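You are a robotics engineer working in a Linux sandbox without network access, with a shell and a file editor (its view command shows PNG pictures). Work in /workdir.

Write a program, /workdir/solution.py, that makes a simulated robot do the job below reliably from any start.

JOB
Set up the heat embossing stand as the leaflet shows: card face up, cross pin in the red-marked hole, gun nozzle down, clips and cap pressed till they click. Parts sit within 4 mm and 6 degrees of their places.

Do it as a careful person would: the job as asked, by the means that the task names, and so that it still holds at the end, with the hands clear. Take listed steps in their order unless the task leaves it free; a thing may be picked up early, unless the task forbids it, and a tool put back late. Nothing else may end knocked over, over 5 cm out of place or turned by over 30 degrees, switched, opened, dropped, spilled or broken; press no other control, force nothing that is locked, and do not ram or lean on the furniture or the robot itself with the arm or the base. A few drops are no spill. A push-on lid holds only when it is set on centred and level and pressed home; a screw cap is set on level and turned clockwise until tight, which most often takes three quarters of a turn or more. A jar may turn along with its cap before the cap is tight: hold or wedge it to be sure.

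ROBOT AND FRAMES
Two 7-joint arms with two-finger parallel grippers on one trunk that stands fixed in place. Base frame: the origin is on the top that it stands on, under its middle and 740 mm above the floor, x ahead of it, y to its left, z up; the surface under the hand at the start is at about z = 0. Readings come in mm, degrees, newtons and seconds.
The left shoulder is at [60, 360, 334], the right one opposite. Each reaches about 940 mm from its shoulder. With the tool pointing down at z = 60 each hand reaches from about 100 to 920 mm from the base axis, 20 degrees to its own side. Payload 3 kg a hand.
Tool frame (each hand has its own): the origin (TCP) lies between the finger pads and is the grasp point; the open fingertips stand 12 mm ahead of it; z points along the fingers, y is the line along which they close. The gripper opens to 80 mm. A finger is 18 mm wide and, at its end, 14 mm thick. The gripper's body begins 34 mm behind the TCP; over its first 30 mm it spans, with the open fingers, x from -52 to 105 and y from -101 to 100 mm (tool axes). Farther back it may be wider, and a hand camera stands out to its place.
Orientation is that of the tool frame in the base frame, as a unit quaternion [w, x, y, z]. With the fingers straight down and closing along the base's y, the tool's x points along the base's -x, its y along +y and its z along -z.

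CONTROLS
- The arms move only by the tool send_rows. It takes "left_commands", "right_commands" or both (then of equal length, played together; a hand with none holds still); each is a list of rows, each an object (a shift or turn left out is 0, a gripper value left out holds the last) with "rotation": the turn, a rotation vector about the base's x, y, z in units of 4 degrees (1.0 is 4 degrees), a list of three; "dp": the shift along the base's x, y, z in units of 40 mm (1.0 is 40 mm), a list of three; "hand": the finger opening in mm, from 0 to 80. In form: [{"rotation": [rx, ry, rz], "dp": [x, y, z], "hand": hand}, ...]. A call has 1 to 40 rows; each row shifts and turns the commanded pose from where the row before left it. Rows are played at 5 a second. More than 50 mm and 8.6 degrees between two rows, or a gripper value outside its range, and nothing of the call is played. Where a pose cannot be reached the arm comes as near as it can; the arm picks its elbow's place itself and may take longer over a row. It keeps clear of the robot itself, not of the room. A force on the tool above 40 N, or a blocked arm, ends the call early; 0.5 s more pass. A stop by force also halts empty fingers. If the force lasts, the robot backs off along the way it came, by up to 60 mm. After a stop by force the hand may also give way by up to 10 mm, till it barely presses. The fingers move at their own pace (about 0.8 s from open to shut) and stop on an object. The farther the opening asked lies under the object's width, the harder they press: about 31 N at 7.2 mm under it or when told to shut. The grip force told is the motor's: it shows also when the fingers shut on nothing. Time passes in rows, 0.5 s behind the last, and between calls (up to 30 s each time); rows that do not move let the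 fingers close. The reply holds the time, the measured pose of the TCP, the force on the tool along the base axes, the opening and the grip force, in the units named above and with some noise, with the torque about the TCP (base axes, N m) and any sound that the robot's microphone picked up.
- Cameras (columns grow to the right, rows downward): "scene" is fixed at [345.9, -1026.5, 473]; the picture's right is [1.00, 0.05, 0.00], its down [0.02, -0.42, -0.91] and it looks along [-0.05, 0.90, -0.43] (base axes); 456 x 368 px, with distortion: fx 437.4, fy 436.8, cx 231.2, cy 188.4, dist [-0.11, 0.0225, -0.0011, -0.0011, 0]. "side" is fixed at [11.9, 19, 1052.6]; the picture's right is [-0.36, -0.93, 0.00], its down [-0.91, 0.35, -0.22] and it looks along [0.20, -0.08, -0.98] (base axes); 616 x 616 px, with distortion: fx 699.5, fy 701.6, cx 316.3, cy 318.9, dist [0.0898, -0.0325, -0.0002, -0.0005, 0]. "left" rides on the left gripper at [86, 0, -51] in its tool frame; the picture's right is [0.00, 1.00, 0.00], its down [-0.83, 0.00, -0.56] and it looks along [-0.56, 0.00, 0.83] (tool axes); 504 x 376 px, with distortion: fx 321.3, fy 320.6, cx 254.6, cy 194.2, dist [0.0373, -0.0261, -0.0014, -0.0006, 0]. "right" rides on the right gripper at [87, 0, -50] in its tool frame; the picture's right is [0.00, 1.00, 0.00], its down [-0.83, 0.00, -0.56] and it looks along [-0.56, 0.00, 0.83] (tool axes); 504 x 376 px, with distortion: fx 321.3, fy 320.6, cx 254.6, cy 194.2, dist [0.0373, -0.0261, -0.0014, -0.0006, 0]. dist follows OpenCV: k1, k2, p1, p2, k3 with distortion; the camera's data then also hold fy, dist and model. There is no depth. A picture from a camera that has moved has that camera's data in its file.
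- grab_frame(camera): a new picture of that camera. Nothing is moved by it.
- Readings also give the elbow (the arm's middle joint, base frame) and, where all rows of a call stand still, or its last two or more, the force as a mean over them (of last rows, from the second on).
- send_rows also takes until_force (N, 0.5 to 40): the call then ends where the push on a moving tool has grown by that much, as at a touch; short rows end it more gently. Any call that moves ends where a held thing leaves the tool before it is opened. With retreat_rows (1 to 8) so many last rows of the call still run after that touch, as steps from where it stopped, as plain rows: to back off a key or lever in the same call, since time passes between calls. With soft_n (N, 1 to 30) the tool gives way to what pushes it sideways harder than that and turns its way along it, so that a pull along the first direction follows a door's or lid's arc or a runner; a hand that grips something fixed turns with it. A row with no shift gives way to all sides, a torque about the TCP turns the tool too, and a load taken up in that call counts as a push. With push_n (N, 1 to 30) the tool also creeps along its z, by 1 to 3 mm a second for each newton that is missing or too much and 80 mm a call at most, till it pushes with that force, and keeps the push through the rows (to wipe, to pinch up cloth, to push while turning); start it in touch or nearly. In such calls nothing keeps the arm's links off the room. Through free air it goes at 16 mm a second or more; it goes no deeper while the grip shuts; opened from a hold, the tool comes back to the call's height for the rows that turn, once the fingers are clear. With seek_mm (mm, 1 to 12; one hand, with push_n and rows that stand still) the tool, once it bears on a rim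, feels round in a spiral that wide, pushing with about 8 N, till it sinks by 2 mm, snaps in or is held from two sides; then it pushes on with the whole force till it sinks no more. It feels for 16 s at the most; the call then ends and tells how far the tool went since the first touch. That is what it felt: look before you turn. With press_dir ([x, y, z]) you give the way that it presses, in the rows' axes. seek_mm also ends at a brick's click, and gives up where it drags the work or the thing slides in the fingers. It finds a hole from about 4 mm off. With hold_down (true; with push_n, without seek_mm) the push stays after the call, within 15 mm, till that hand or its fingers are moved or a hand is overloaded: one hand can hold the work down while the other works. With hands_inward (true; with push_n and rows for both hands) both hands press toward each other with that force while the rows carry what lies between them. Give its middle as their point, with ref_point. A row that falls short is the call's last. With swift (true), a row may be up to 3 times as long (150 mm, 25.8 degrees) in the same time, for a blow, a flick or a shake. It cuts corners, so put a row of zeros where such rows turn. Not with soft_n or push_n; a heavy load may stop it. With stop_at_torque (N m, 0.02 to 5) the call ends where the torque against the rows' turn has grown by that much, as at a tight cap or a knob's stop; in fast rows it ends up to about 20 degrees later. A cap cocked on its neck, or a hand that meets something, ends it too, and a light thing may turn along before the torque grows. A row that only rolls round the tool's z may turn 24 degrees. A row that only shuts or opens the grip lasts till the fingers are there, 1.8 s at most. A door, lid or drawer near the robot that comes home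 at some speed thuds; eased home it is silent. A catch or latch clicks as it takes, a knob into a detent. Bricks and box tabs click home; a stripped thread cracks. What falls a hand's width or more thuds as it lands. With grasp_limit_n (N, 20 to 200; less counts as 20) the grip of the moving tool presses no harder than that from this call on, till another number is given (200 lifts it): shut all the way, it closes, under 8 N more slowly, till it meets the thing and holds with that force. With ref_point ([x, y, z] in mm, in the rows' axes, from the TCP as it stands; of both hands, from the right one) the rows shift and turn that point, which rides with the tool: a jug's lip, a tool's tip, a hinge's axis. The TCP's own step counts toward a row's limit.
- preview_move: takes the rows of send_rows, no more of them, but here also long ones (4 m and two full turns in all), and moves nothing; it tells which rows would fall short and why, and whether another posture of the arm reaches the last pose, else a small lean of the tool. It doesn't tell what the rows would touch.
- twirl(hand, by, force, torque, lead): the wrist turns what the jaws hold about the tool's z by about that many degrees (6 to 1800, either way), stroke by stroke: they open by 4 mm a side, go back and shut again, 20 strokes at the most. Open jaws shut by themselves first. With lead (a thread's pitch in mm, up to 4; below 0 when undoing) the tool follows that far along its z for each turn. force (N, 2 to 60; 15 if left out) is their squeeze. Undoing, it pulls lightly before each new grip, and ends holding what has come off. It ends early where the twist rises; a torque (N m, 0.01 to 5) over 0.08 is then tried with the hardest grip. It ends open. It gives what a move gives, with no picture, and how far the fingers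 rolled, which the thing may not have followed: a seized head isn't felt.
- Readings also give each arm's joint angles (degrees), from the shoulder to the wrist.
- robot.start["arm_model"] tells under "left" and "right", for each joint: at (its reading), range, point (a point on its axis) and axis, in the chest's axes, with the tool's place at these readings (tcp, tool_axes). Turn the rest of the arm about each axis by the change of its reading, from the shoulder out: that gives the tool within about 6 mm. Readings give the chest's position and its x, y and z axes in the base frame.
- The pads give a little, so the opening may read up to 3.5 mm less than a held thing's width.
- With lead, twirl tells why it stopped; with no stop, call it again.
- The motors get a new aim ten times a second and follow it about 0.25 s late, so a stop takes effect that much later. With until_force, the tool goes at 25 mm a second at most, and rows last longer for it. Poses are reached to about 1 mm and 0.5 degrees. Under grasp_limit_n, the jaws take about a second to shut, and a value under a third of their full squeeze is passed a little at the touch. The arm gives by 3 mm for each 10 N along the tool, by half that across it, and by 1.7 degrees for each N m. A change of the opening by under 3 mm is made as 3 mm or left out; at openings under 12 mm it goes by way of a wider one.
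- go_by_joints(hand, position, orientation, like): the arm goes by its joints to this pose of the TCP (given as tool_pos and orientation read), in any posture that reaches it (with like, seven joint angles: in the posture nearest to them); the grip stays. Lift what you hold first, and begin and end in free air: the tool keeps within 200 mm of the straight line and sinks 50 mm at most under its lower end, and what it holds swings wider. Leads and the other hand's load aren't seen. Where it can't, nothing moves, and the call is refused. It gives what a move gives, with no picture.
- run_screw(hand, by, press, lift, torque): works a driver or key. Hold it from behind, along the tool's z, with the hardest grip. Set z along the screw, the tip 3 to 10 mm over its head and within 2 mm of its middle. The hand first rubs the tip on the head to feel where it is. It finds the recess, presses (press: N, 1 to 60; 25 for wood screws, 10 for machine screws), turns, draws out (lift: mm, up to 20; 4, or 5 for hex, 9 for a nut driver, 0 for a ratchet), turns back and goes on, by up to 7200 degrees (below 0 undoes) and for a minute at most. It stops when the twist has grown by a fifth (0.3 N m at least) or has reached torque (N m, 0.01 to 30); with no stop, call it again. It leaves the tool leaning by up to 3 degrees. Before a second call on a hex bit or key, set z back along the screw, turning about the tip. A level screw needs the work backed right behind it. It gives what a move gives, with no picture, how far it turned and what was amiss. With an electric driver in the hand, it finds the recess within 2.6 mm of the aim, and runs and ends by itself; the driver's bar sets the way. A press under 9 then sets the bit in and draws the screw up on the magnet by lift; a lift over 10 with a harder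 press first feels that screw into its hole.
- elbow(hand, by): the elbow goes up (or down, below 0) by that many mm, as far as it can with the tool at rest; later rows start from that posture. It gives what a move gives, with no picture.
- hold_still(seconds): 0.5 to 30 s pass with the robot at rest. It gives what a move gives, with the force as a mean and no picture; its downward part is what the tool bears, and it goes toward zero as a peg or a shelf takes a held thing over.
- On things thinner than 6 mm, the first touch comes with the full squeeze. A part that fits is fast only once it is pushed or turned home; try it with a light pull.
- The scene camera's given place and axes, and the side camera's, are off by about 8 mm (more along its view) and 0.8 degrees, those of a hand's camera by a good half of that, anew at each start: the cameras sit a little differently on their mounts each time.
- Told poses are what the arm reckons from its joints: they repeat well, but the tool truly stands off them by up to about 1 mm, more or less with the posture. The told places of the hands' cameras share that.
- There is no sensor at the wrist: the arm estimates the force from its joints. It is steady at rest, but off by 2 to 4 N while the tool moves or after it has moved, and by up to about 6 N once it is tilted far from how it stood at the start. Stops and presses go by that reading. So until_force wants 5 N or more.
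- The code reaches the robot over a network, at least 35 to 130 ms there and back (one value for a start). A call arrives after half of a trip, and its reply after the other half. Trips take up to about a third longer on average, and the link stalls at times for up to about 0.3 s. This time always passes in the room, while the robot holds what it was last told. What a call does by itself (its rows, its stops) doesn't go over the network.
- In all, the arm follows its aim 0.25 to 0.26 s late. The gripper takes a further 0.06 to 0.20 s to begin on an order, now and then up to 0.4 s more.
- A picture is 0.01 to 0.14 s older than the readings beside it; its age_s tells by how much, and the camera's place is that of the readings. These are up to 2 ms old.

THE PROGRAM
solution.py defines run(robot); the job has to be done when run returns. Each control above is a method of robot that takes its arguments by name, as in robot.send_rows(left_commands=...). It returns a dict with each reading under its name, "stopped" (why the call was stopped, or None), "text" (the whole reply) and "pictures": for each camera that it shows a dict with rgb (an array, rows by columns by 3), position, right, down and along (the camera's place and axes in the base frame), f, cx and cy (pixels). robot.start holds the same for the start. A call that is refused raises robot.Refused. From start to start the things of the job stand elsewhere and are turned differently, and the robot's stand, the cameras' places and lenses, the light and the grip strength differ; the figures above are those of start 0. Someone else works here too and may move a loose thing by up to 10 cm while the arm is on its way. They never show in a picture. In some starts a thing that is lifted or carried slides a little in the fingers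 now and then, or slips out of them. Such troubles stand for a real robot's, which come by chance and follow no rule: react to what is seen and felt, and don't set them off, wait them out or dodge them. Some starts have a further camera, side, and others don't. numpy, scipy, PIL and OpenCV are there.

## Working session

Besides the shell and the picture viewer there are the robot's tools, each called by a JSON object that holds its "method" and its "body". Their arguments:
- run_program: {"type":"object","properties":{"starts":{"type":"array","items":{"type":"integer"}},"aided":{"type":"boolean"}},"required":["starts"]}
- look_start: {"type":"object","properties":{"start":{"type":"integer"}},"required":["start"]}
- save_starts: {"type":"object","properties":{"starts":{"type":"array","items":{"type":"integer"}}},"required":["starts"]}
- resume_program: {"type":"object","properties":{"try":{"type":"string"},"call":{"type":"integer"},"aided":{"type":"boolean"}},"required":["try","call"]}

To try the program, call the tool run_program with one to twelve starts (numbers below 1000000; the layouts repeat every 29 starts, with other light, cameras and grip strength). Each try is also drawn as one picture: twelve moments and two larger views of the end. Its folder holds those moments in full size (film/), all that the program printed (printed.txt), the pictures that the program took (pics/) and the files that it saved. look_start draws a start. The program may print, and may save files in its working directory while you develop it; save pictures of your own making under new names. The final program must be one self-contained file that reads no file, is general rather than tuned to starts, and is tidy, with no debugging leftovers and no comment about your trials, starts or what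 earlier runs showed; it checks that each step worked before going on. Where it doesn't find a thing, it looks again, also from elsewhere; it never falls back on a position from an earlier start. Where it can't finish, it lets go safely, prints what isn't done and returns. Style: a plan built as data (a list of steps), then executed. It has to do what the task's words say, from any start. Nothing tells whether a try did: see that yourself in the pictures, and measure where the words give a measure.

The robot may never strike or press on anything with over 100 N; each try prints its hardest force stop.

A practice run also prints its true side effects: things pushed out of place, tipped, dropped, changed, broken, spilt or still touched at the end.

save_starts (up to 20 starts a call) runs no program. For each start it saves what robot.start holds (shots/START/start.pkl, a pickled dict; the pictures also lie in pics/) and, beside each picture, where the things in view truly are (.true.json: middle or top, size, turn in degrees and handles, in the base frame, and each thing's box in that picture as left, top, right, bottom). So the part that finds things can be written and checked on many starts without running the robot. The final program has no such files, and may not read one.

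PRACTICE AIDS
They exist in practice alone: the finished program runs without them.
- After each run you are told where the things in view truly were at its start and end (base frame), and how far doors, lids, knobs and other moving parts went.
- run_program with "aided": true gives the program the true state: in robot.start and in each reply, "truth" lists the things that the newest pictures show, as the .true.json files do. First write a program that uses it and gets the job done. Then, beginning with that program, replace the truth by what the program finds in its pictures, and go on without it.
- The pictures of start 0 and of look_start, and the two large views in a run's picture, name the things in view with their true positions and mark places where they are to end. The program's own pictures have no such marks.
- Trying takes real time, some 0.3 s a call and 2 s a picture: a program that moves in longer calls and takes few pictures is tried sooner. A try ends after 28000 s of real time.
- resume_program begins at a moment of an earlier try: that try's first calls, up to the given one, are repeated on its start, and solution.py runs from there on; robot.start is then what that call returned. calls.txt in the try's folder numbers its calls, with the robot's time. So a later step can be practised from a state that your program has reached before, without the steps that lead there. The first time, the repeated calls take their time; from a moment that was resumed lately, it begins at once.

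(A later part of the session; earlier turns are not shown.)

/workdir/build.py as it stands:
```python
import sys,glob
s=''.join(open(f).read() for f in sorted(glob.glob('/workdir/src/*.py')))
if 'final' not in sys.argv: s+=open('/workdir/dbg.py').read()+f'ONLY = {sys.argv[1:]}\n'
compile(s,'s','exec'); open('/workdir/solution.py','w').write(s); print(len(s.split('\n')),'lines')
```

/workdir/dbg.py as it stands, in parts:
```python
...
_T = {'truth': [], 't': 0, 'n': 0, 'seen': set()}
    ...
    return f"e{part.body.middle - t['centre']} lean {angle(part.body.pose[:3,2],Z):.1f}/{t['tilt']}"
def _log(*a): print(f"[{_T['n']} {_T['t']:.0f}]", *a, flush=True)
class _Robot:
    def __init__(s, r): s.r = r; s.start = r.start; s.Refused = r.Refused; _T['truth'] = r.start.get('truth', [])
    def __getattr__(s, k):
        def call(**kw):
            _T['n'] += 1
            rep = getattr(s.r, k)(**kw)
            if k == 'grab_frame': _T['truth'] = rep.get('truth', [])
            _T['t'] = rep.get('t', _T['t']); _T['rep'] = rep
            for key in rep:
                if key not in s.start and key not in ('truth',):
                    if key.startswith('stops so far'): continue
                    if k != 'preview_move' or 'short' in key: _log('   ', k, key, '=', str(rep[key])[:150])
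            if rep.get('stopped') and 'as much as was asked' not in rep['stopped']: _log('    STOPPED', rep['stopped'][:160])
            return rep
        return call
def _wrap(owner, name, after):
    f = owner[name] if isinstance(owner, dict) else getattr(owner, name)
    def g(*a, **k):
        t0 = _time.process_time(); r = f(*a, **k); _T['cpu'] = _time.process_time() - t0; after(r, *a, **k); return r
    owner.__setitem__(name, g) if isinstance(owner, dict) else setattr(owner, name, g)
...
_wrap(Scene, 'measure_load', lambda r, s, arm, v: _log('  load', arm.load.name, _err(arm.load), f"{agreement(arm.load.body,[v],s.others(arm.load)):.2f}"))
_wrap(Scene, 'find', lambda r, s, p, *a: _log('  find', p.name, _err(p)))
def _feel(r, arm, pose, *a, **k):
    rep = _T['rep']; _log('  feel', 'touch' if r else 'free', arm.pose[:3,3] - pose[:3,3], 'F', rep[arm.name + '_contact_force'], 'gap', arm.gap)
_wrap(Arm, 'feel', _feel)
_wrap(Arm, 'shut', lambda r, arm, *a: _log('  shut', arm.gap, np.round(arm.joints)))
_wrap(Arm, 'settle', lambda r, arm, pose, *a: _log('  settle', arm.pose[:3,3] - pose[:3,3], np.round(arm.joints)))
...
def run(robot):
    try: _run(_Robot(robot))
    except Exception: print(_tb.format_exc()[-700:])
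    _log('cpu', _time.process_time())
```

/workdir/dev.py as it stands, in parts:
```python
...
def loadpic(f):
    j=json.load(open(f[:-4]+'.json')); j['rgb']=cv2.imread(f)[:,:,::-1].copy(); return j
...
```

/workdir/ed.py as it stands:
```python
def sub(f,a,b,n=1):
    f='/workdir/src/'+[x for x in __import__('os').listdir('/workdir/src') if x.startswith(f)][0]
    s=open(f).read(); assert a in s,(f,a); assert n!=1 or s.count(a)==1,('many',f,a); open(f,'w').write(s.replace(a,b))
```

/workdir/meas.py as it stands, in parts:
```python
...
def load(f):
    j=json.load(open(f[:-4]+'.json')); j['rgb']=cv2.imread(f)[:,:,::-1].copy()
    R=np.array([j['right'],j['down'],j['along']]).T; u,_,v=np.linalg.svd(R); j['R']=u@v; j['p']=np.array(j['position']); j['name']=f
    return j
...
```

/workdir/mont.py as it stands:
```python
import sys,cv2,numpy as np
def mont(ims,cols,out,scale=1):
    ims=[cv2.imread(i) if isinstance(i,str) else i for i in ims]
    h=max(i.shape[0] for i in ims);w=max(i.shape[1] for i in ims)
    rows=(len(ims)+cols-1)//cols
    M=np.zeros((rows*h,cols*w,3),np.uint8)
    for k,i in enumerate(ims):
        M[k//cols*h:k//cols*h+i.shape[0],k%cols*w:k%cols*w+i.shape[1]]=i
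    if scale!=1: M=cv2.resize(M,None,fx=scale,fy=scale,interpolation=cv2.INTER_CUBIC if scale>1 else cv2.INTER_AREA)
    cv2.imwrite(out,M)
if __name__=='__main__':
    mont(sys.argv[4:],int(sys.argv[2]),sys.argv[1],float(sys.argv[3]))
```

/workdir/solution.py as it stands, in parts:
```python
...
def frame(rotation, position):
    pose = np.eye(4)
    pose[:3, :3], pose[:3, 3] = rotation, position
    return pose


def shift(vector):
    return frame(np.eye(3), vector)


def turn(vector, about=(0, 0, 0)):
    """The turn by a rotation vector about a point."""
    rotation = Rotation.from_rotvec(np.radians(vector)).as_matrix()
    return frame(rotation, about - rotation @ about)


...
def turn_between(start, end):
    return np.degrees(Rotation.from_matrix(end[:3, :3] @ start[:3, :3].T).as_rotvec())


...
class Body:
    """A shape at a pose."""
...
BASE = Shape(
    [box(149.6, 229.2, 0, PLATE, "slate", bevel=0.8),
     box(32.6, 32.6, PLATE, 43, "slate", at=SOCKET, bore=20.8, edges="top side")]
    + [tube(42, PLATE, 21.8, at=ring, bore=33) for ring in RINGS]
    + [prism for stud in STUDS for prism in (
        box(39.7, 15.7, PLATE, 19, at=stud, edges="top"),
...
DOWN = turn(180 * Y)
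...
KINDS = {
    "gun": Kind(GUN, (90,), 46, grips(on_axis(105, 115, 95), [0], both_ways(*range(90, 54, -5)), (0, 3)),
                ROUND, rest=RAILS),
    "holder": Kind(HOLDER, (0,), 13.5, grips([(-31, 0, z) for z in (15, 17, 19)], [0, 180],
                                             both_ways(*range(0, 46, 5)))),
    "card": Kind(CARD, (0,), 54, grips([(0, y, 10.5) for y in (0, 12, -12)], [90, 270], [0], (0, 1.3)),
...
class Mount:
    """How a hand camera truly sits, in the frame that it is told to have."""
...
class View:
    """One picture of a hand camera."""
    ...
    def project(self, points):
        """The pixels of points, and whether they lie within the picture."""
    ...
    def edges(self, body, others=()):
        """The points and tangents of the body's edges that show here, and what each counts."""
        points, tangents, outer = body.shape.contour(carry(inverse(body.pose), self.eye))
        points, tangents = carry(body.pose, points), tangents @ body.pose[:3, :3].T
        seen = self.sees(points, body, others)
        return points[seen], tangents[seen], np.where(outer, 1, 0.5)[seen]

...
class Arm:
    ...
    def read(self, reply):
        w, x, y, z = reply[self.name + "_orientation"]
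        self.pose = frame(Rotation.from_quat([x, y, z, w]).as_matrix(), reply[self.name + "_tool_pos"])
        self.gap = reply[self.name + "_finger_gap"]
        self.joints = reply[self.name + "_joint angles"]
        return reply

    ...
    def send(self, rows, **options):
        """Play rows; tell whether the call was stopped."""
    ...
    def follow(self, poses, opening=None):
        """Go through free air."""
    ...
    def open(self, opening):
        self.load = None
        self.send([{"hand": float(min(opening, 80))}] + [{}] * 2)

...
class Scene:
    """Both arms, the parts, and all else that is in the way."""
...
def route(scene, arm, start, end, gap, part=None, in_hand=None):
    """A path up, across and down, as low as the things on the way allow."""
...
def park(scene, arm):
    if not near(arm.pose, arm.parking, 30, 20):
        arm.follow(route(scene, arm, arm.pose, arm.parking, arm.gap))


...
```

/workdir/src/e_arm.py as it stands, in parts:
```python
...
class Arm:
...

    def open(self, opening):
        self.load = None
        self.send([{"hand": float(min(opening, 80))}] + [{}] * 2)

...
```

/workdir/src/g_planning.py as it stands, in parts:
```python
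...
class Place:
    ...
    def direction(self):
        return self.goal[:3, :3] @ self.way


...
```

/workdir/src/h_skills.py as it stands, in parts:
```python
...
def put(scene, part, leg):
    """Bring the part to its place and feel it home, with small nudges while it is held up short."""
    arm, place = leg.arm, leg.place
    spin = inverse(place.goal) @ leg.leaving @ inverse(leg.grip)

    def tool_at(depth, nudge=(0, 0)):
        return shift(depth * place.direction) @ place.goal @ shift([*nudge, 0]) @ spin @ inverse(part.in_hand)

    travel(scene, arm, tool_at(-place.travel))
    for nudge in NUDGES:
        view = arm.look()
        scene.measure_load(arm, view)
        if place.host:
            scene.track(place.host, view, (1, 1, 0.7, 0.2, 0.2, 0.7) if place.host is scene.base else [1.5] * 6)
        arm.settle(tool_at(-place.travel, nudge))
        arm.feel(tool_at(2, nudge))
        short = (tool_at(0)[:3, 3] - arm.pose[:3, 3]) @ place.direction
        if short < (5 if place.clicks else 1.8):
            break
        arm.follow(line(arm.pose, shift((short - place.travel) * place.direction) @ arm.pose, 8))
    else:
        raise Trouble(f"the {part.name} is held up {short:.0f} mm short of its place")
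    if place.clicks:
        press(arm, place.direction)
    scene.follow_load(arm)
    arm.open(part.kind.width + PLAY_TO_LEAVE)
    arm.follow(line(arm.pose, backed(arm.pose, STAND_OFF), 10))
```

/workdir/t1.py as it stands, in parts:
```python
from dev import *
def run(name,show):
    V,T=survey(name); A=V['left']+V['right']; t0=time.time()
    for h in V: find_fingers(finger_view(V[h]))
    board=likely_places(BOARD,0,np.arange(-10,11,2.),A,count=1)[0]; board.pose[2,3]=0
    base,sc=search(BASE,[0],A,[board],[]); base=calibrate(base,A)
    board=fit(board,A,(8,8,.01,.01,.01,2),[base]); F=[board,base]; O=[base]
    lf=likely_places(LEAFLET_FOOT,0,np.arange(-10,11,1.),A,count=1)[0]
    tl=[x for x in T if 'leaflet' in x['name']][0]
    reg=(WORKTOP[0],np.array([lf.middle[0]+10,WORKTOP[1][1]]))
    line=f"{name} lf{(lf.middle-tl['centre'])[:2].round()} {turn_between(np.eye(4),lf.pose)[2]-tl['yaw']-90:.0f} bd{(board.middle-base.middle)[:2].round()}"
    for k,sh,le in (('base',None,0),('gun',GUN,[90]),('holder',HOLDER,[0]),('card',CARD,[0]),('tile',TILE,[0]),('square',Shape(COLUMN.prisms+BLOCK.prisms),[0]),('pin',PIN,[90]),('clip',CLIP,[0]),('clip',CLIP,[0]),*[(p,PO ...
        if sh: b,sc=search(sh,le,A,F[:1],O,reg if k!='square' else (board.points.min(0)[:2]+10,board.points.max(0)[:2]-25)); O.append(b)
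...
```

```bash
cd /workdir; wc -l src/*; grep -v "allow a turn\|taken =\|as much as was" runs/010_start1/printed.txt | cut -c1-200 | head -64; tail -n 12 runs/010_start1/calls.txt | cut -c1-400
```

```text
  280 src/a_geometry.py
  132 src/b_shapes.py
  274 src/c_vision.py
  112 src/d_finding.py
  137 src/e_arm.py
  131 src/f_scene.py
  139 src/g_planning.py
  172 src/h_skills.py
   63 src/i_plan.py
 1440 total
[27 43]   find gun e[-0.2  0.2 -0. ] lean 90.0/90
[27 43]   find holder e[-1.3  0.8 -0.9] lean 0.0/0
[27 43]   find card e[-0.3  0.8 -1.5] lean 0.0/0
[27 43]   find tile e[-0.   0.8 -0. ] lean 0.0/0
[27 43]   find pin e[-0.6 -0.5 -0. ] lean 90.0/91
[27 43]   find first clip e[-0.9  0.6 -0. ] lean 0.0/0
[27 43]   find second clip e[-0.9  0.8 -0. ] lean 0.0/0
[27 43]   find gold pot e[ 0.2 -0.4 -0.2] lean 0.0/0
[27 43]   find copper pot e[-0.2 -0.6 -1.7] lean 0.0/0
[27 43]   find silver pot e[-0.6 -0.9 -2.5] lean 0.0/0
[27 43]   find cap e[ 0.   0.4 -2.2] lean 0.0/0
[27 43] leg tile left [549. 156.  24.] tilt 8 cam 175 -> [402. -65.  37.] tilt 8 cam 90  1.4s
[31 73]   refine tile e[-0.3  0.2 -0. ] lean 0.0/0 0.87 13
[31 73] leg tile left [549. 155.  24.] tilt 8 cam 175 -> [402. -65.  37.] tilt 8 cam 90  1.4s
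[35 80]   feel free [ 1.   0.3 -0.4] F [1.4, 1.6, -1.5] gap 70.1
[36 81]   feel free [-0.1 -0.5  0.7] F [0.3, 1.5, -1.5] gap 70.1
[37 82]   feel free [-0.2 -0.6 -0.6] F [0.0, 1.1, -1.7] gap 70.1
[38 84]     send_rows left_mean force = [0.07, 1.13, -1.2]
[38 84]     send_rows right_mean force = [-0.07, -0.41, 1.89]
[38 84]   shut 55.2 [ 12.  33.   9. 124.  -6.  32.  20.]
[40 89]   load tile e[-0.7 -1.3 -0.1] lean 12.0/13 0.66
[40 89]   track base e[-0.2 -0.9 -0.3] lean 0.1/0 0.47
[46 95]   settle [0.4 0.1 0.6] [ 36.  30.  14. 124. -20.  31. -24.]
[47 97]   feel touch [ 0.2 -0.2  6.2] F [1.5, 1.3, -1.3] gap 55.4
[49 98]   load tile e[-0.6 -1.   0.1] lean 0.5/1 0.76
[49 98]   track base e[-0.3 -0.8 -0.6] lean 0.0/0 0.44
[55 103]   settle [0.2 0.8 0.2] [ 37.  30.  14. 124. -20.  31. -23.]
[56 106]   feel touch [ 0.5 -0.4  5.6] F [1.1, 0.0, 0.5] gap 55.4
[58 107]   load tile e[-0.9 -1.5  0.4] lean 0.4/1 0.78
[58 107]   track base e[-0.4 -1.2 -0.6] lean 0.1/0 0.47
[64 112]   settle [-0.5 -0.8 -0.7] [ 37.  30.  14. 124. -20.  31. -23.]
[65 114]   feel touch [ 0.1 -1.4 12.9] F [3.0, 1.7, 1.2] gap 55.4
[67 114]   load tile e[-1.2 -1.3 -0.2] lean 0.2/1 0.79
[67 114]   track base e[-0.7 -1.1 -0.5] lean 0.1/0 0.47
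[73 120]   settle [-0.8 -0.1 -0.7] [ 37.  30.  14. 124. -20.  31. -23.]
[74 122]   feel touch [ 0.1 -0.1  6. ] F [1.2, -0.5, -0.2] gap 55.4
[76 123]   load tile e[-0.7 -1.3 -0. ] lean 0.2/1 0.81
[76 123]   track base e[-0.7 -1.2 -0.5] lean 0.1/0 0.48
[82 128]   settle [ 0.3 -0.1 -0.4] [ 37.  30.  14. 124. -20.  31. -22.]
[83 130]   feel touch [-0.2  0.   8. ] F [1.2, 3.2, 0.6] gap 55.4
[85 131]   load tile e[-1.  -1.2  0.5] lean 0.3/1 0.80
[85 131]   track base e[-0.6 -0.8 -0.5] lean 0.1/0 0.40
[86 132]   settle [-0.3  0.  -0.2] [ 37.  30.  14. 124. -20.  32. -23.]
[87 134]   feel touch [0.5 0.1 8.3] F [1.5, 2.4, 0.7] gap 55.4
[89 135]   load tile e[-1.4 -0.8 -0.1] lean 0.2/0 0.80
[89 135]   track base e[-0.7 -1.1 -0.5] lean 0.1/0 0.49
[95 140]   settle [-0.6  1.5 -0.8] [ 37.  30.  14. 124. -20.  31. -23.]
[96 142]   feel touch [-0.2  0.  12.1] F [0.0, -0.9, -0.7] gap 55.4
[98 143]   load tile e[-0.9 -1.8  0.4] lean 0.9/1 0.81
[98 143]   track base e[-0.8 -1.2 -0.5] lean 0.2/0 0.40
[104 148]   settle [ 0.2 -0.7 -0.3] [ 36.  30.  14. 124. -20.  30. -23.]
[105 150]   feel touch [ 0.2 -0.2 13. ] F [1.3, 0.9, -1.4] gap 55.4
[107 150]   load tile e[-1.3 -1.1 -0.3] lean 0.8/1 0.79
[107 150]   track base e[-0.7 -1.2 -0.5] lean 0.2/0 0.48
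[108 152]   settle [0.  0.3 0.3] [ 36.  30.  14. 124. -20.  31. -23.]
[109 153]   feel touch [ 0.2 -0.8 12.7] F [0.6, 0.5, 0.6] gap 55.4
[111 154]   load tile e[-1.7 -1.3 -0.3] lean 0.3/1 0.82
[111 154]   track base e[-0.9 -1.2 -0.4] lean 0.2/0 0.49
[114 157]   settle [-0.2  0.2 -0.1] [ 37.  30.  14. 125. -21.  31. -22.]
[115 158]   feel touch [-0.2  0.5 13.2] F [1.4, 0.7, 0.2] gap 55.4
lay the tile in its seat: the tile is held up 11 mm short of its place
Traceback (most recent call last):
  File "solution.py", line 1497, in run
    try: _run(_Robot(robot))
105 149.5 s send_rows
106 150.4 s send_rows
107 150.6 s grab_frame
108 151.6 s send_rows
109 153.0 s send_rows
110 153.9 s send_rows
111 154.0 s grab_frame
112 155.1 s send_rows
113 155.9 s send_rows
114 156.8 s send_rows
115 158.2 s send_rows
116 159.0 s send_rows
```

```bash
cd /workdir; ls runs/010_start1/pics | grep png | tr '\n' ' '; python3 mont.py v/s.png 2 1.5 runs/010_start1/pics/031_left.png runs/010_start1/pics/040_left.png runs/010_start1/pics/049_left.png runs/010_start1/pics/058_left.png
```

```text
000_left.png 000_right.png 000_scene.png 000_side.png 003_left.png 006_left.png 008_left.png 010_left.png 014_right.png 016_right.png 019_right.png 021_right.png 024_right.png 026_right.png 030_left.png 033_left.png 038_left.png 050_left.png 060_left.png 071_left.png 081_left.png 091_left.png 102_left.png 106_left.png 116_left.png 126_left.png 130_left.png [ WARN:0@0.009] global loadsave.cpp:275 findDecoder imread_('runs/010_start1/pics/031_left.png'): can't open/read file: check file path/integrity
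[ WARN:0@0.009] global loadsave.cpp:275 findDecoder imread_('runs/010_start1/pics/040_left.png'): can't open/read file: check file path/integrity
[ WARN:0@0.009] global loadsave.cpp:275 findDecoder imread_('runs/010_start1/pics/049_left.png'): can't open/read file: check file path/integrity
[ WARN:0@0.009] global loadsave.cpp:275 findDecoder imread_('runs/010_start1/pics/058_left.png'): can't open/read file: check file path/integrity
Traceback (most recent call last):
  File "/workdir/mont.py", line 12, in <module>
    mont(sys.argv[4:],int(sys.argv[2]),sys.argv[1],float(sys.argv[3]))
    ~~~~^^^^^^^^^^^^^^^^^^^^^^^^^^^^^^^^^^^^^^^^^^^^^^^^^^^^^^^^^^^^^^
  File "/workdir/mont.py", line 4, in mont
    h=max(i.shape[0] for i in ims);w=max(i.shape[1] for i in ims)
  File "/workdir/mont.py", line 4, in <genexpr>
    h=max(i.shape[0] for i in ims);w=max(i.shape[1] for i in ims)
          ^^^^^^^
AttributeError: 'NoneType' object has no attribute 'shape'
```

View /workdir/v/s.png

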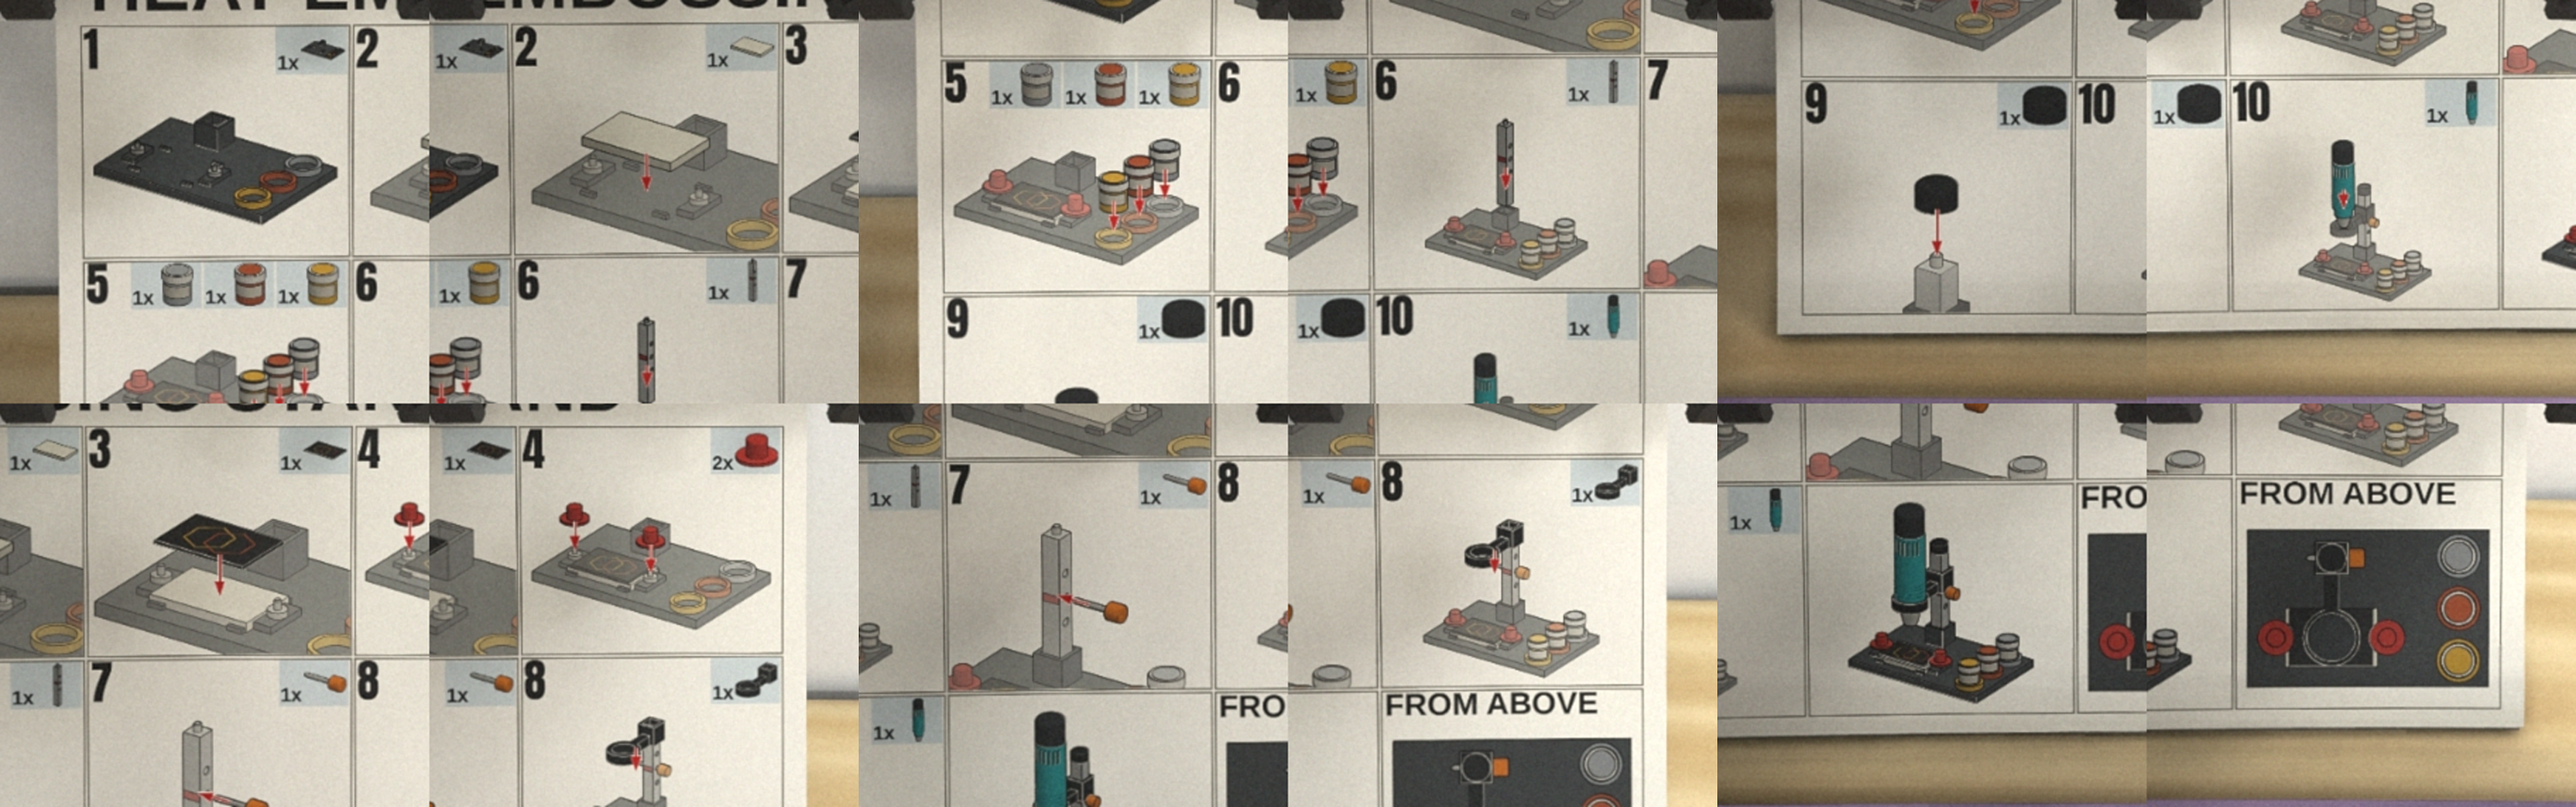

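```bash
cd /workdir; python3 - <<'E'
s=open('dbg.py').read()
s=s.replace("""                    if key.startswith('stops so far'): continue
""","""                    if key.startswith(('stops so far', 'taken', 'stopped in')) or 'allow a turn' in key or 'mean force' in key: continue
""")
s=s.replace("""_wrap(Scene, 'find',""","""_REC = []; _VIEWS = []
def _rec(tag, s, p, v):
    _REC.append(dict(tag=tag, n=_T['n'], name=p.name, view=_VIEWS.index(v), mount=v.mount.pose, tool=v.tool, gap=v.gap,
                     poses={q.name: q.body.pose for q in (s.base, *s.parts.values()) if q.body}, truth=_T['truth']))
_wrap(Arm, 'look', lambda r, arm: _VIEWS.append(r))
_wrap(Scene, 'refine', lambda r, s, p, v: _rec('refine', s, p, v))
_wrap(Scene, 'track', lambda r, s, p, v, *a: _rec('track', s, p, v))
_wrap(Scene, 'measure_load', lambda r, s, arm, v: _rec('load', s, arm.load, v))
_wrap(Scene, 'find',""")
s=s.replace("""    _log('cpu'""","""    import pickle; pickle.dump(dict(rec=_REC, views=[dict(tool=v.tool, gap=v.gap, mount=v.mount.pose) for v in _VIEWS]), open('rec.pkl', 'wb'))
    _log('cpu'""")
open('dbg.py','w').write(s)
open('dev.py','a').write('''
def shape_of(n): return BASE if n=='base' else KINDS['clip' if 'clip' in n else n].shape
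def records(run):
    R=pickle.load(open(glob.glob(f'runs/{run}/**/rec.pkl',recursive=True)[0],'rb'))
    files=sorted([f for f in glob.glob(f'runs/{run}/pics/*.png') if not os.path.basename(f).startswith('000_')],key=lambda f:int(os.path.basename(f).split('_')[0]))
    def view(i): d=R['views'][i]; return View(loadpic(files[i]),d['tool'],d['gap'],Mount(d['mount']))
    for r in R['rec']: r['bodies']={k:Body(shape_of(k),p) for k,p in r['poses'].items()}
    return R['rec'],view
''')
open('ov.py','w').write('''from dev import *
"ov.py run cols size n[:name+name]... overlay of the records at call numbers"
rec,view=records(sys.argv[1]); show=[]
for a in sys.argv[4:]:
    n,*names=a.split(':'); rs=[r for r in rec if r['n']==int(n)]; r=rs[-1]; B=r['bodies']; names=names or [x['name'] for x in rs]
    v=view(r['view']); im=cv2.resize((255*(v.image[:,:,::-1]/255.)**.7).astype(np.uint8),None,fx=float(sys.argv[3]),fy=float(sys.argv[3]),interpolation=cv2.INTER_CUBIC); S=float(sys.argv[3])
    for k,c in zip(names,[(0,255,0),(0,255,255),(255,0,255),(255,255,0)]):
        k=[x for x in B if k in x][0]
        for q in v.project(v.edges(B[k],[b for j,b in B.items() if j!=k])[0])[0]: cv2.circle(im,tuple(((q+.5)*S*4-2).astype(int)),4,c,-1,cv2.LINE_AA,2)
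    cv2.putText(im,a,(5,15),0,.5,(255,255,255)); show.append(im)
mont(show,int(sys.argv[2]),'v/s.png')
''')
E
python3 build.py; cat >> solution.py <<'E'

def run(robot):
    import pickle
    sc=Scene(robot); L,R=sc.arms; park(sc,R); rng=np.random.default_rng(0); out=[]
    for name,pose in (('down',frame(DOWN[:3,:3],[400,0,230])),('tilt',shift([400,0,230])@turn(90*Z)@turn(15*Y)@DOWN)):
        L.follow(route(sc,L,L.pose,pose,80)); print(name,L.pose[:3,3]-pose[:3,3],L.joints)
        def step(d,extra=0,rot=(0,0,0),**k):
            p=L.pose; L.send([{'dp':list(np.array(d)/40),'rotation':list(np.array(rot)/4)}]+[{}]*extra,**k)
            print('  cmd',np.array(d,float),np.array(rot,float),extra,'got',L.pose[:3,3]-p[:3,3],turn_between(p,L.pose),'abs',L.pose[:3,3]-pose[:3,3])
        for i in range(3): step([0,0,0])
        for i in range(5): step([.3,0,0])
        for i in range(5): step([-.3,0,0])
        for i in range(4): step([0,.3,0],3)
        for i in range(4): step([0,-.3,0],3)
        for d in ([0,0,-2],[0,0,-2],[0,0,-2],[0,0,6],[0,0,-6],[0,0,0],[0,0,0]): step(d)
        for i in range(2): step([0,0,0],0,(.3,0,0))
E
```

```text
1510 lines
```

{"method": "run_program", "body": {"starts": [1], "aided": true}}

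```text
start 1: the program ran to its end; ended at 69 s after 63 calls; force stops 0; side effects: none; picture: runs/011_start1/film.png
truly, at the start (base frame, mm): gold powder pot middle [225.0, -139.0, 28.0], turned -62.0 degrees; copper powder pot middle [235.0, -192.0, 28.0], turned -88.0 degrees; silver powder pot middle [164.0, -110.0, 19.0], turned 80.0 degrees; white tile middle [549.0, 155.0, 13.0], turned 175.0 degrees; powdered card middle [380.0, 205.0, 20.0], turned -90.0 degrees; square column middle [490.0, 85.0, 88.0], turned -90.0 degrees; cross pin middle [406.0, -288.0, 18.0], turned 152.0 degrees; holder arm middle [372.0, 95.0, 25.0], turned -90.0 degrees; cordless heat gun middle [496.0, -360.0, 32.0], turned -180.0 degrees; red clip middle [184.0, 184.0, 9.0], turned 178.0 degrees; red clip middle [306.0, 264.0, 18.0], turned 46.0 degrees; column cap middle [251.0, 53.0, 17.0], turned 21.0 degrees; heat stand leaflet middle [676.0, -145.0, 133.0], turned -89.0 degrees; napkin middle [431.0, 461.0, 27.0], its own corners [[329.0, 567.0, 45.0], [367.0, 430.0, 0.0], [522.0, 366.0, 8.0], [581.0, 447.0, 15.0]], 23% lying open; stand base middle [430.0, -100.0, 31.0], turned -90.0 degrees; purple project board middle [385.0, -100.0, 16.0], turned -90.0 degrees
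truly, at the end (base frame, mm): gold powder pot middle [225.0, -139.0, 28.0], turned -62.0 degrees; copper powder pot middle [235.0, -192.0, 28.0], turned -88.0 degrees; silver powder pot middle [164.0, -110.0, 19.0], turned 80.0 degrees; white tile middle [549.0, 155.0, 13.0], turned 175.0 degrees; powdered card middle [380.0, 205.0, 20.0], turned -90.0 degrees; square column middle [490.0, 85.0, 88.0], turned -90.0 degrees; cross pin middle [406.0, -288.0, 18.0], turned 152.0 degrees; holder arm middle [372.0, 95.0, 25.0], turned -90.0 degrees; cordless heat gun middle [496.0, -360.0, 32.0], turned -180.0 degrees; red clip middle [184.0, 184.0, 9.0], turned 178.0 degrees; red clip middle [306.0, 264.0, 18.0], turned 46.0 degrees; column cap middle [251.0, 53.0, 17.0], turned 21.0 degrees; stand base middle [430.0, -100.0, 31.0], turned -90.0 degrees; purple project board middle [385.0, -100.0, 16.0], turned -90.0 degrees; heat stand leaflet middle [676.0, -145.0, 133.0], turned -89.0 degrees
cmd [0. 0. 0.] [0. 0. 0.] 0 got [ 0.  -0.1 -0.1] [-0.1  0.1 -0.1] abs [-0.2  0.6  0.3]
  cmd [0. 0. 0.] [0. 0. 0.] 0 got [0.  0.1 0. ] [0. 0. 0.] abs [-0.2  0.7  0.3]
  cmd [0. 0. 0.] [0. 0. 0.] 0 got [0. 0. 0.] [0. 0. 0.] abs [-0.2  0.7  0.3]
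  cmd [0.3 0.  0. ] [0. 0. 0.] 0 got [0. 0. 0.] [0. 0. 0.] abs [-0.2  0.7  0.3]
  cmd [0.3 0.  0. ] [0. 0. 0.] 0 got [0. 0. 0.] [0. 0. 0.] abs [-0.2  0.7  0.3]
  cmd [0.3 0.  0. ] [0. 0. 0.] 0 got [ 1.  -0.4 -0.1] [0. 0. 0.] abs [0.8 0.3 0.2]
  cmd [0.3 0.  0. ] [0. 0. 0.] 0 got [-0.1  0.   0. ] [0. 0. 0.] abs [0.7 0.3 0.2]
  cmd [0.3 0.  0. ] [0. 0. 0.] 0 got [0. 0. 0.] [0. 0. 0.] abs [0.7 0.3 0.2]
  cmd [-0.3  0.   0. ] [0. 0. 0.] 0 got [0. 0. 0.] [0. 0. 0.] abs [0.7 0.3 0.2]
  cmd [-0.3  0.   0. ] [0. 0. 0.] 0 got [0. 0. 0.] [0. 0. 0.] abs [0.7 0.3 0.2]
  cmd [-0.3  0.   0. ] [0. 0. 0.] 0 got [0. 0. 0.] [0. 0. 0.] abs [0.7 0.3 0.2]
  cmd [-0.3  0.   0. ] [0. 0. 0.] 0 got [-0.9  0.3 -0.2] [0. 0. 0.] abs [-0.2  0.6  0. ]
  cmd [-0.3  0.   0. ] [0. 0. 0.] 0 got [0.1 0.  0.1] [0. 0. 0.] abs [-0.1  0.6  0.1]
  cmd [0.  0.3 0. ] [0. 0. 0.] 3 got [0. 0. 0.] [0. 0. 0.] abs [-0.1  0.6  0.1]
  cmd [0.  0.3 0. ] [0. 0. 0.] 3 got [0. 0. 0.] [0. 0. 0.] abs [-0.1  0.6  0.1]
  cmd [0.  0.3 0. ] [0. 0. 0.] 3 got [0.5 0.9 0. ] [0. 0. 0.] abs [0.4 1.5 0.1]
  cmd [0.  0.3 0. ] [0. 0. 0.] 3 got [ 0.   0.  -0.1] [0. 0. 0.] abs [0.4 1.5 0. ]
  cmd [ 0.  -0.3  0. ] [0. 0. 0.] 3 got [0. 0. 0.] [0. 0. 0.] abs [0.4 1.5 0. ]
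  cmd [ 0.  -0.3  0. ] [0. 0. 0.] 3 got [0. 0. 0.] [0. 0. 0.] abs [0.4 1.5 0. ]
  cmd [ 0.  -0.3  0. ] [0. 0. 0.] 3 got [-0.5 -1.   0.1] [0. 0. 0.] abs [-0.1  0.5  0.1]
  cmd [ 0.  -0.3  0. ] [0. 0. 0.] 3 got [0. 0. 0.] [0. 0. 0.] abs [-0.1  0.5  0.1]
  cmd [ 0.  0. -2.] [0. 0. 0.] 0 got [ 0.1  0.1 -2.2] [0. 0. 0.] abs [ 0.   0.6 -2.1]
  cmd [ 0.  0. -2.] [0. 0. 0.] 0 got [ 0.  -0.1 -2.2] [0. 0. 0.] abs [ 0.   0.5 -4.3]
  cmd [ 0.  0. -2.] [0. 0. 0.] 0 got [-0.4  0.  -2. ] [ 0.2 -0.  -0. ] abs [-0.4  0.5 -6.3]
  cmd [0. 0. 6.] [0. 0. 0.] 0 got [0.1 0.1 6.5] [-0.2  0.   0. ] abs [-0.3  0.6  0.2]
  cmd [ 0.  0. -6.] [0. 0. 0.] 0 got [ 0.1  0.  -6.6] [ 0.2 -0.  -0. ] abs [-0.2  0.6 -6.4]
  cmd [0. 0. 0.] [0. 0. 0.] 0 got [0.2 0.  0.4] [-0.2  0.   0. ] abs [ 0.   0.6 -6. ]
  cmd [0. 0. 0.] [0. 0. 0.] 0 got [-0.1  0.   0. ] [0. 0. 0.] abs [-0.1  0.6 -6. ]
  cmd [0. 0. 0.] [0.3 0.  0. ] 0 got [0. 0. 0.] [0. 0. 0.] abs [-0.1  0.6 -6. ]
  cmd [0. 0. 0.] [0.3 0.  0. ] 0 got [ 0.  -0.1  0. ] [ 0.6 -0.3 -0. ] abs [-0.1  0.5 -6. ]
```

```bash
cd /workdir; head -34 runs/011_start1/printed.txt | cut -c1-150 | awk '{print}' | sed 's/ \+/ /g' | head -32; python3 - <<'E'
from ed import sub
sub('e','''    def open(self''','''    def seek(self, direction, width=3):
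        """Feel round for the way in while pushing along a direction."""
        self.send([{}] * 2, push_n=8, seek_mm=width, press_dir=direction.tolist())

    def open(self''')
sub('h','''        short = (tool_at(0)[:3, 3] - arm.pose[:3, 3]) @ place.direction
''','''        short = (tool_at(0)[:3, 3] - arm.pose[:3, 3]) @ place.direction
        if short > (5 if place.clicks else 1.8):
            arm.seek(place.direction)
            short = (tool_at(0)[:3, 3] - arm.pose[:3, 3]) @ place.direction
''')
s=open('dbg.py').read()
s=s.replace("""/{t['tilt']}\"""","""/{t['tilt']}" + (f" yaw {np.degrees(np.arctan2(part.body.pose[1,0],part.body.pose[0,0])):.1f}/{t['yaw']:.0f}" if len(getattr(part.kind,'spins',()))<3 else '')""")
s=s.replace("_wrap(Arm, 'shut'","_wrap(Arm, 'seek', lambda r, arm, *a: _log('  seek', arm.pose[:3,3], _T['rep'][arm.name + '_contact_force']))\n_wrap(Arm, 'shut'")
s=s.replace("_log('  feel', 'touch' if r else 'free',","_log('  feel', 'touch' if r else 'free', arm.pose[:3,3], turn_between(pose, arm.pose),")
s=s.replace("print(f\"[{_T['n']} {_T['t']:.0f}]\", *a, flush=True)","open('log.txt', 'a').write(' '.join(f\"[{_T['n']} {_T['t']:.0f}] {' '.join(map(str, a))}\".split()).replace('[ ', '[') + '\\n')")
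s=s.replace("    except Exception: print(_tb.format_exc()[-700:])","    except Exception as e: _log('EXC', repr(e) if isinstance(e, Trouble) else _tb.format_exc()[-700:])")
s=s.replace("class _Robot:","_print = print\ndef print(*a): _log('PRINT', *a); _print(*a)\nclass _Robot:")
open('dbg.py','w').write(s)
E
python3 build.py
```

```text
down [-1.2 -1.4 0.4] [16.5, -1.0, 30.4, 136.0, 0.6, 44.8, 46.4]
 cmd [0. 0. 0.] [0. 0. 0.] 0 got [0.5 0.7 0.1] [0. 0.1 0. ] abs [-0.7 -0.7 0.5]
 cmd [0. 0. 0.] [0. 0. 0.] 0 got [ 0. -0.1 0. ] [0. 0. 0.] abs [-0.7 -0.8 0.5]
 cmd [0. 0. 0.] [0. 0. 0.] 0 got [0. 0.1 0. ] [0. 0. 0.] abs [-0.7 -0.7 0.5]
 cmd [0.3 0. 0. ] [0. 0. 0.] 0 got [ 1. -0.6 0.1] [0. 0. 0.] abs [ 0.3 -1.3 0.6]
 cmd [0.3 0. 0. ] [0. 0. 0.] 0 got [-0.1 0.1 -0.1] [0. 0. 0.] abs [ 0.2 -1.2 0.5]
 cmd [0.3 0. 0. ] [0. 0. 0.] 0 got [ 0.5 1. -0.2] [0. 0. 0.1] abs [ 0.7 -0.2 0.3]
 cmd [0.3 0. 0. ] [0. 0. 0.] 0 got [ 0. -0.1 0. ] [ 0. 0. -0.1] abs [ 0.7 -0.3 0.3]
 cmd [0.3 0. 0. ] [0. 0. 0.] 0 got [ 1. -0.5 0.1] [0. 0. 0.] abs [ 1.7 -0.8 0.4]
 cmd [-0.3 0. 0. ] [0. 0. 0.] 0 got [-0.1 0. 0. ] [0. 0. 0.] abs [ 1.6 -0.8 0.4]
 cmd [-0.3 0. 0. ] [0. 0. 0.] 0 got [-0.9 0.4 -0.1] [0. 0. 0.] abs [ 0.7 -0.4 0.3]
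 cmd [-0.3 0. 0. ] [0. 0. 0.] 0 got [ 0.1 -0.1 0.1] [0. 0. 0.] abs [ 0.8 -0.5 0.4]
 cmd [-0.3 0. 0. ] [0. 0. 0.] 0 got [0. 0.1 0. ] [0. 0. 0.] abs [ 0.8 -0.4 0.4]
 cmd [-0.3 0. 0. ] [0. 0. 0.] 0 got [-0.6 -0.2 -0.2] [0. 0. 0.] abs [ 0.2 -0.6 0.2]
 cmd [0. 0.3 0. ] [0. 0. 0.] 3 got [ 0.1 0. -0.1] [0. 0. 0.] abs [ 0.3 -0.6 0.1]
 cmd [0. 0.3 0. ] [0. 0. 0.] 3 got [0. 0. 0.] [0. 0. 0.] abs [ 0.3 -0.6 0.1]
 cmd [0. 0.3 0. ] [0. 0. 0.] 3 got [0. 0. 0.] [0. 0. 0.] abs [ 0.3 -0.6 0.1]
 cmd [0. 0.3 0. ] [0. 0. 0.] 3 got [-0.8 1.3 -0.1] [0. 0. 0.] abs [-0.5 0.7 0. ]
 cmd [ 0. -0.3 0. ] [0. 0. 0.] 3 got [0. 0. 0.] [0. 0. 0.] abs [-0.5 0.7 0. ]
 cmd [ 0. -0.3 0. ] [0. 0. 0.] 3 got [ 0.6 -0.7 0.4] [0. 0. 0.] abs [0.1 0. 0.4]
 cmd [ 0. -0.3 0. ] [0. 0. 0.] 3 got [0. 0. 0.] [0. 0. 0.] abs [0.1 0. 0.4]
 cmd [ 0. -0.3 0. ] [0. 0. 0.] 3 got [-0.6 -0.8 -0.1] [0. 0. 0.] abs [-0.5 -0.8 0.3]
 cmd [ 0. 0. -2.] [0. 0. 0.] 0 got [ 0.2 -0.1 -2.7] [0. 0. 0.] abs [-0.3 -0.9 -2.4]
 cmd [ 0. 0. -2.] [0. 0. 0.] 0 got [ 0.1 -0.1 -1.4] [0. 0. 0.] abs [-0.2 -1. -3.8]
 cmd [ 0. 0. -2.] [0. 0. 0.] 0 got [ 0. -0.2 -2.5] [0. 0. 0.] abs [-0.2 -1.2 -6.3]
 cmd [0. 0. 6.] [0. 0. 0.] 0 got [0. 0. 6.3] [-0.1 -0.1 0. ] abs [-0.2 -1.2 0. ]
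 cmd [ 0. 0. -6.] [0. 0. 0.] 0 got [-0.2 0.1 -6. ] [0.1 0.1 0. ] abs [-0.4 -1.1 -6. ]
 cmd [0. 0. 0.] [0. 0. 0.] 0 got [ 0.1 -0.1 0.4] [0. 0. 0.] abs [-0.3 -1.2 -5.6]
 cmd [0. 0. 0.] [0. 0. 0.] 0 got [ 0. 0. -0.1] [0. 0. 0.] abs [-0.3 -1.2 -5.7]
 cmd [0. 0. 0.] [0.3 0. 0. ] 0 got [0. 0. 0.] [0. 0. 0.] abs [-0.3 -1.2 -5.7]
 cmd [0. 0. 0.] [0.3 0. 0. ] 0 got [-0.1 -0.2 0. ] [ 0.3 -0.2 0.1] abs [-0.4 -1.4 -5.7]
tilt [-0.2 0.7 0.4] [15.3, -4.7, 30.0, 142.8, 24.8, 33.0, 115.2]
1520 lines
```

{"method": "run_program", "body": {"starts": [1], "aided": true}}

```text
start 1: the program ran to its end; ended at 295 s after 144 calls; force stops 3, the hardest at 40 N; side effects: stand card is still touched; picture: runs/012_start1/film.png
truly, at the start (base frame, mm): gold powder pot middle [225.0, -139.0, 28.0], turned -62.0 degrees; copper powder pot middle [235.0, -192.0, 28.0], turned -88.0 degrees; silver powder pot middle [164.0, -110.0, 19.0], turned 80.0 degrees; white tile middle [549.0, 155.0, 13.0], turned 175.0 degrees; powdered card middle [380.0, 205.0, 20.0], turned -90.0 degrees; square column middle [490.0, 85.0, 88.0], turned -90.0 degrees; cross pin middle [406.0, -288.0, 18.0], turned 152.0 degrees; holder arm middle [372.0, 95.0, 25.0], turned -90.0 degrees; cordless heat gun middle [496.0, -360.0, 32.0], turned -180.0 degrees; red clip middle [184.0, 184.0, 9.0], turned 178.0 degrees; red clip middle [306.0, 264.0, 18.0], turned 46.0 degrees; column cap middle [251.0, 53.0, 17.0], turned 21.0 degrees; heat stand leaflet middle [676.0, -145.0, 133.0], turned -89.0 degrees; napkin middle [431.0, 461.0, 27.0], its own corners [[329.0, 567.0, 45.0], [367.0, 430.0, 0.0], [522.0, 366.0, 8.0], [581.0, 447.0, 15.0]], 23% lying open; stand base middle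 [430.0, -100.0, 31.0], turned -90.0 degrees; purple project board middle [385.0, -100.0, 16.0], turned -90.0 degrees
truly, at the end (base frame, mm): gold powder pot middle [225.0, -139.0, 28.0], turned -62.0 degrees; copper powder pot middle [235.0, -192.0, 28.0], turned -88.0 degrees; silver powder pot middle [164.0, -110.0, 19.0], turned 80.0 degrees; white tile middle [402.0, -64.0, 27.0], turned 90.0 degrees; powdered card middle [390.0, -62.0, 41.0], turned -92.0 degrees; square column middle [490.0, 85.0, 88.0], turned -90.0 degrees; cross pin middle [405.0, -288.0, 18.0], turned 169.0 degrees; holder arm middle [372.0, 95.0, 25.0], turned -90.0 degrees; cordless heat gun middle [496.0, -360.0, 32.0], turned -180.0 degrees; red clip middle [184.0, 184.0, 9.0], turned 178.0 degrees; red clip middle [306.0, 264.0, 18.0], turned 46.0 degrees; column cap middle [251.0, 53.0, 17.0], turned 21.0 degrees; purple project board middle [385.0, -100.0, 16.0], turned -90.0 degrees; stand base middle [430.0, -100.0, 31.0], turned -90.0 degrees; heat stand leaflet middle [676.0, -145.0, 133.0], turned -89.0 degrees
lay the card face up on the tile: the card is held up 3 mm short of its place
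```

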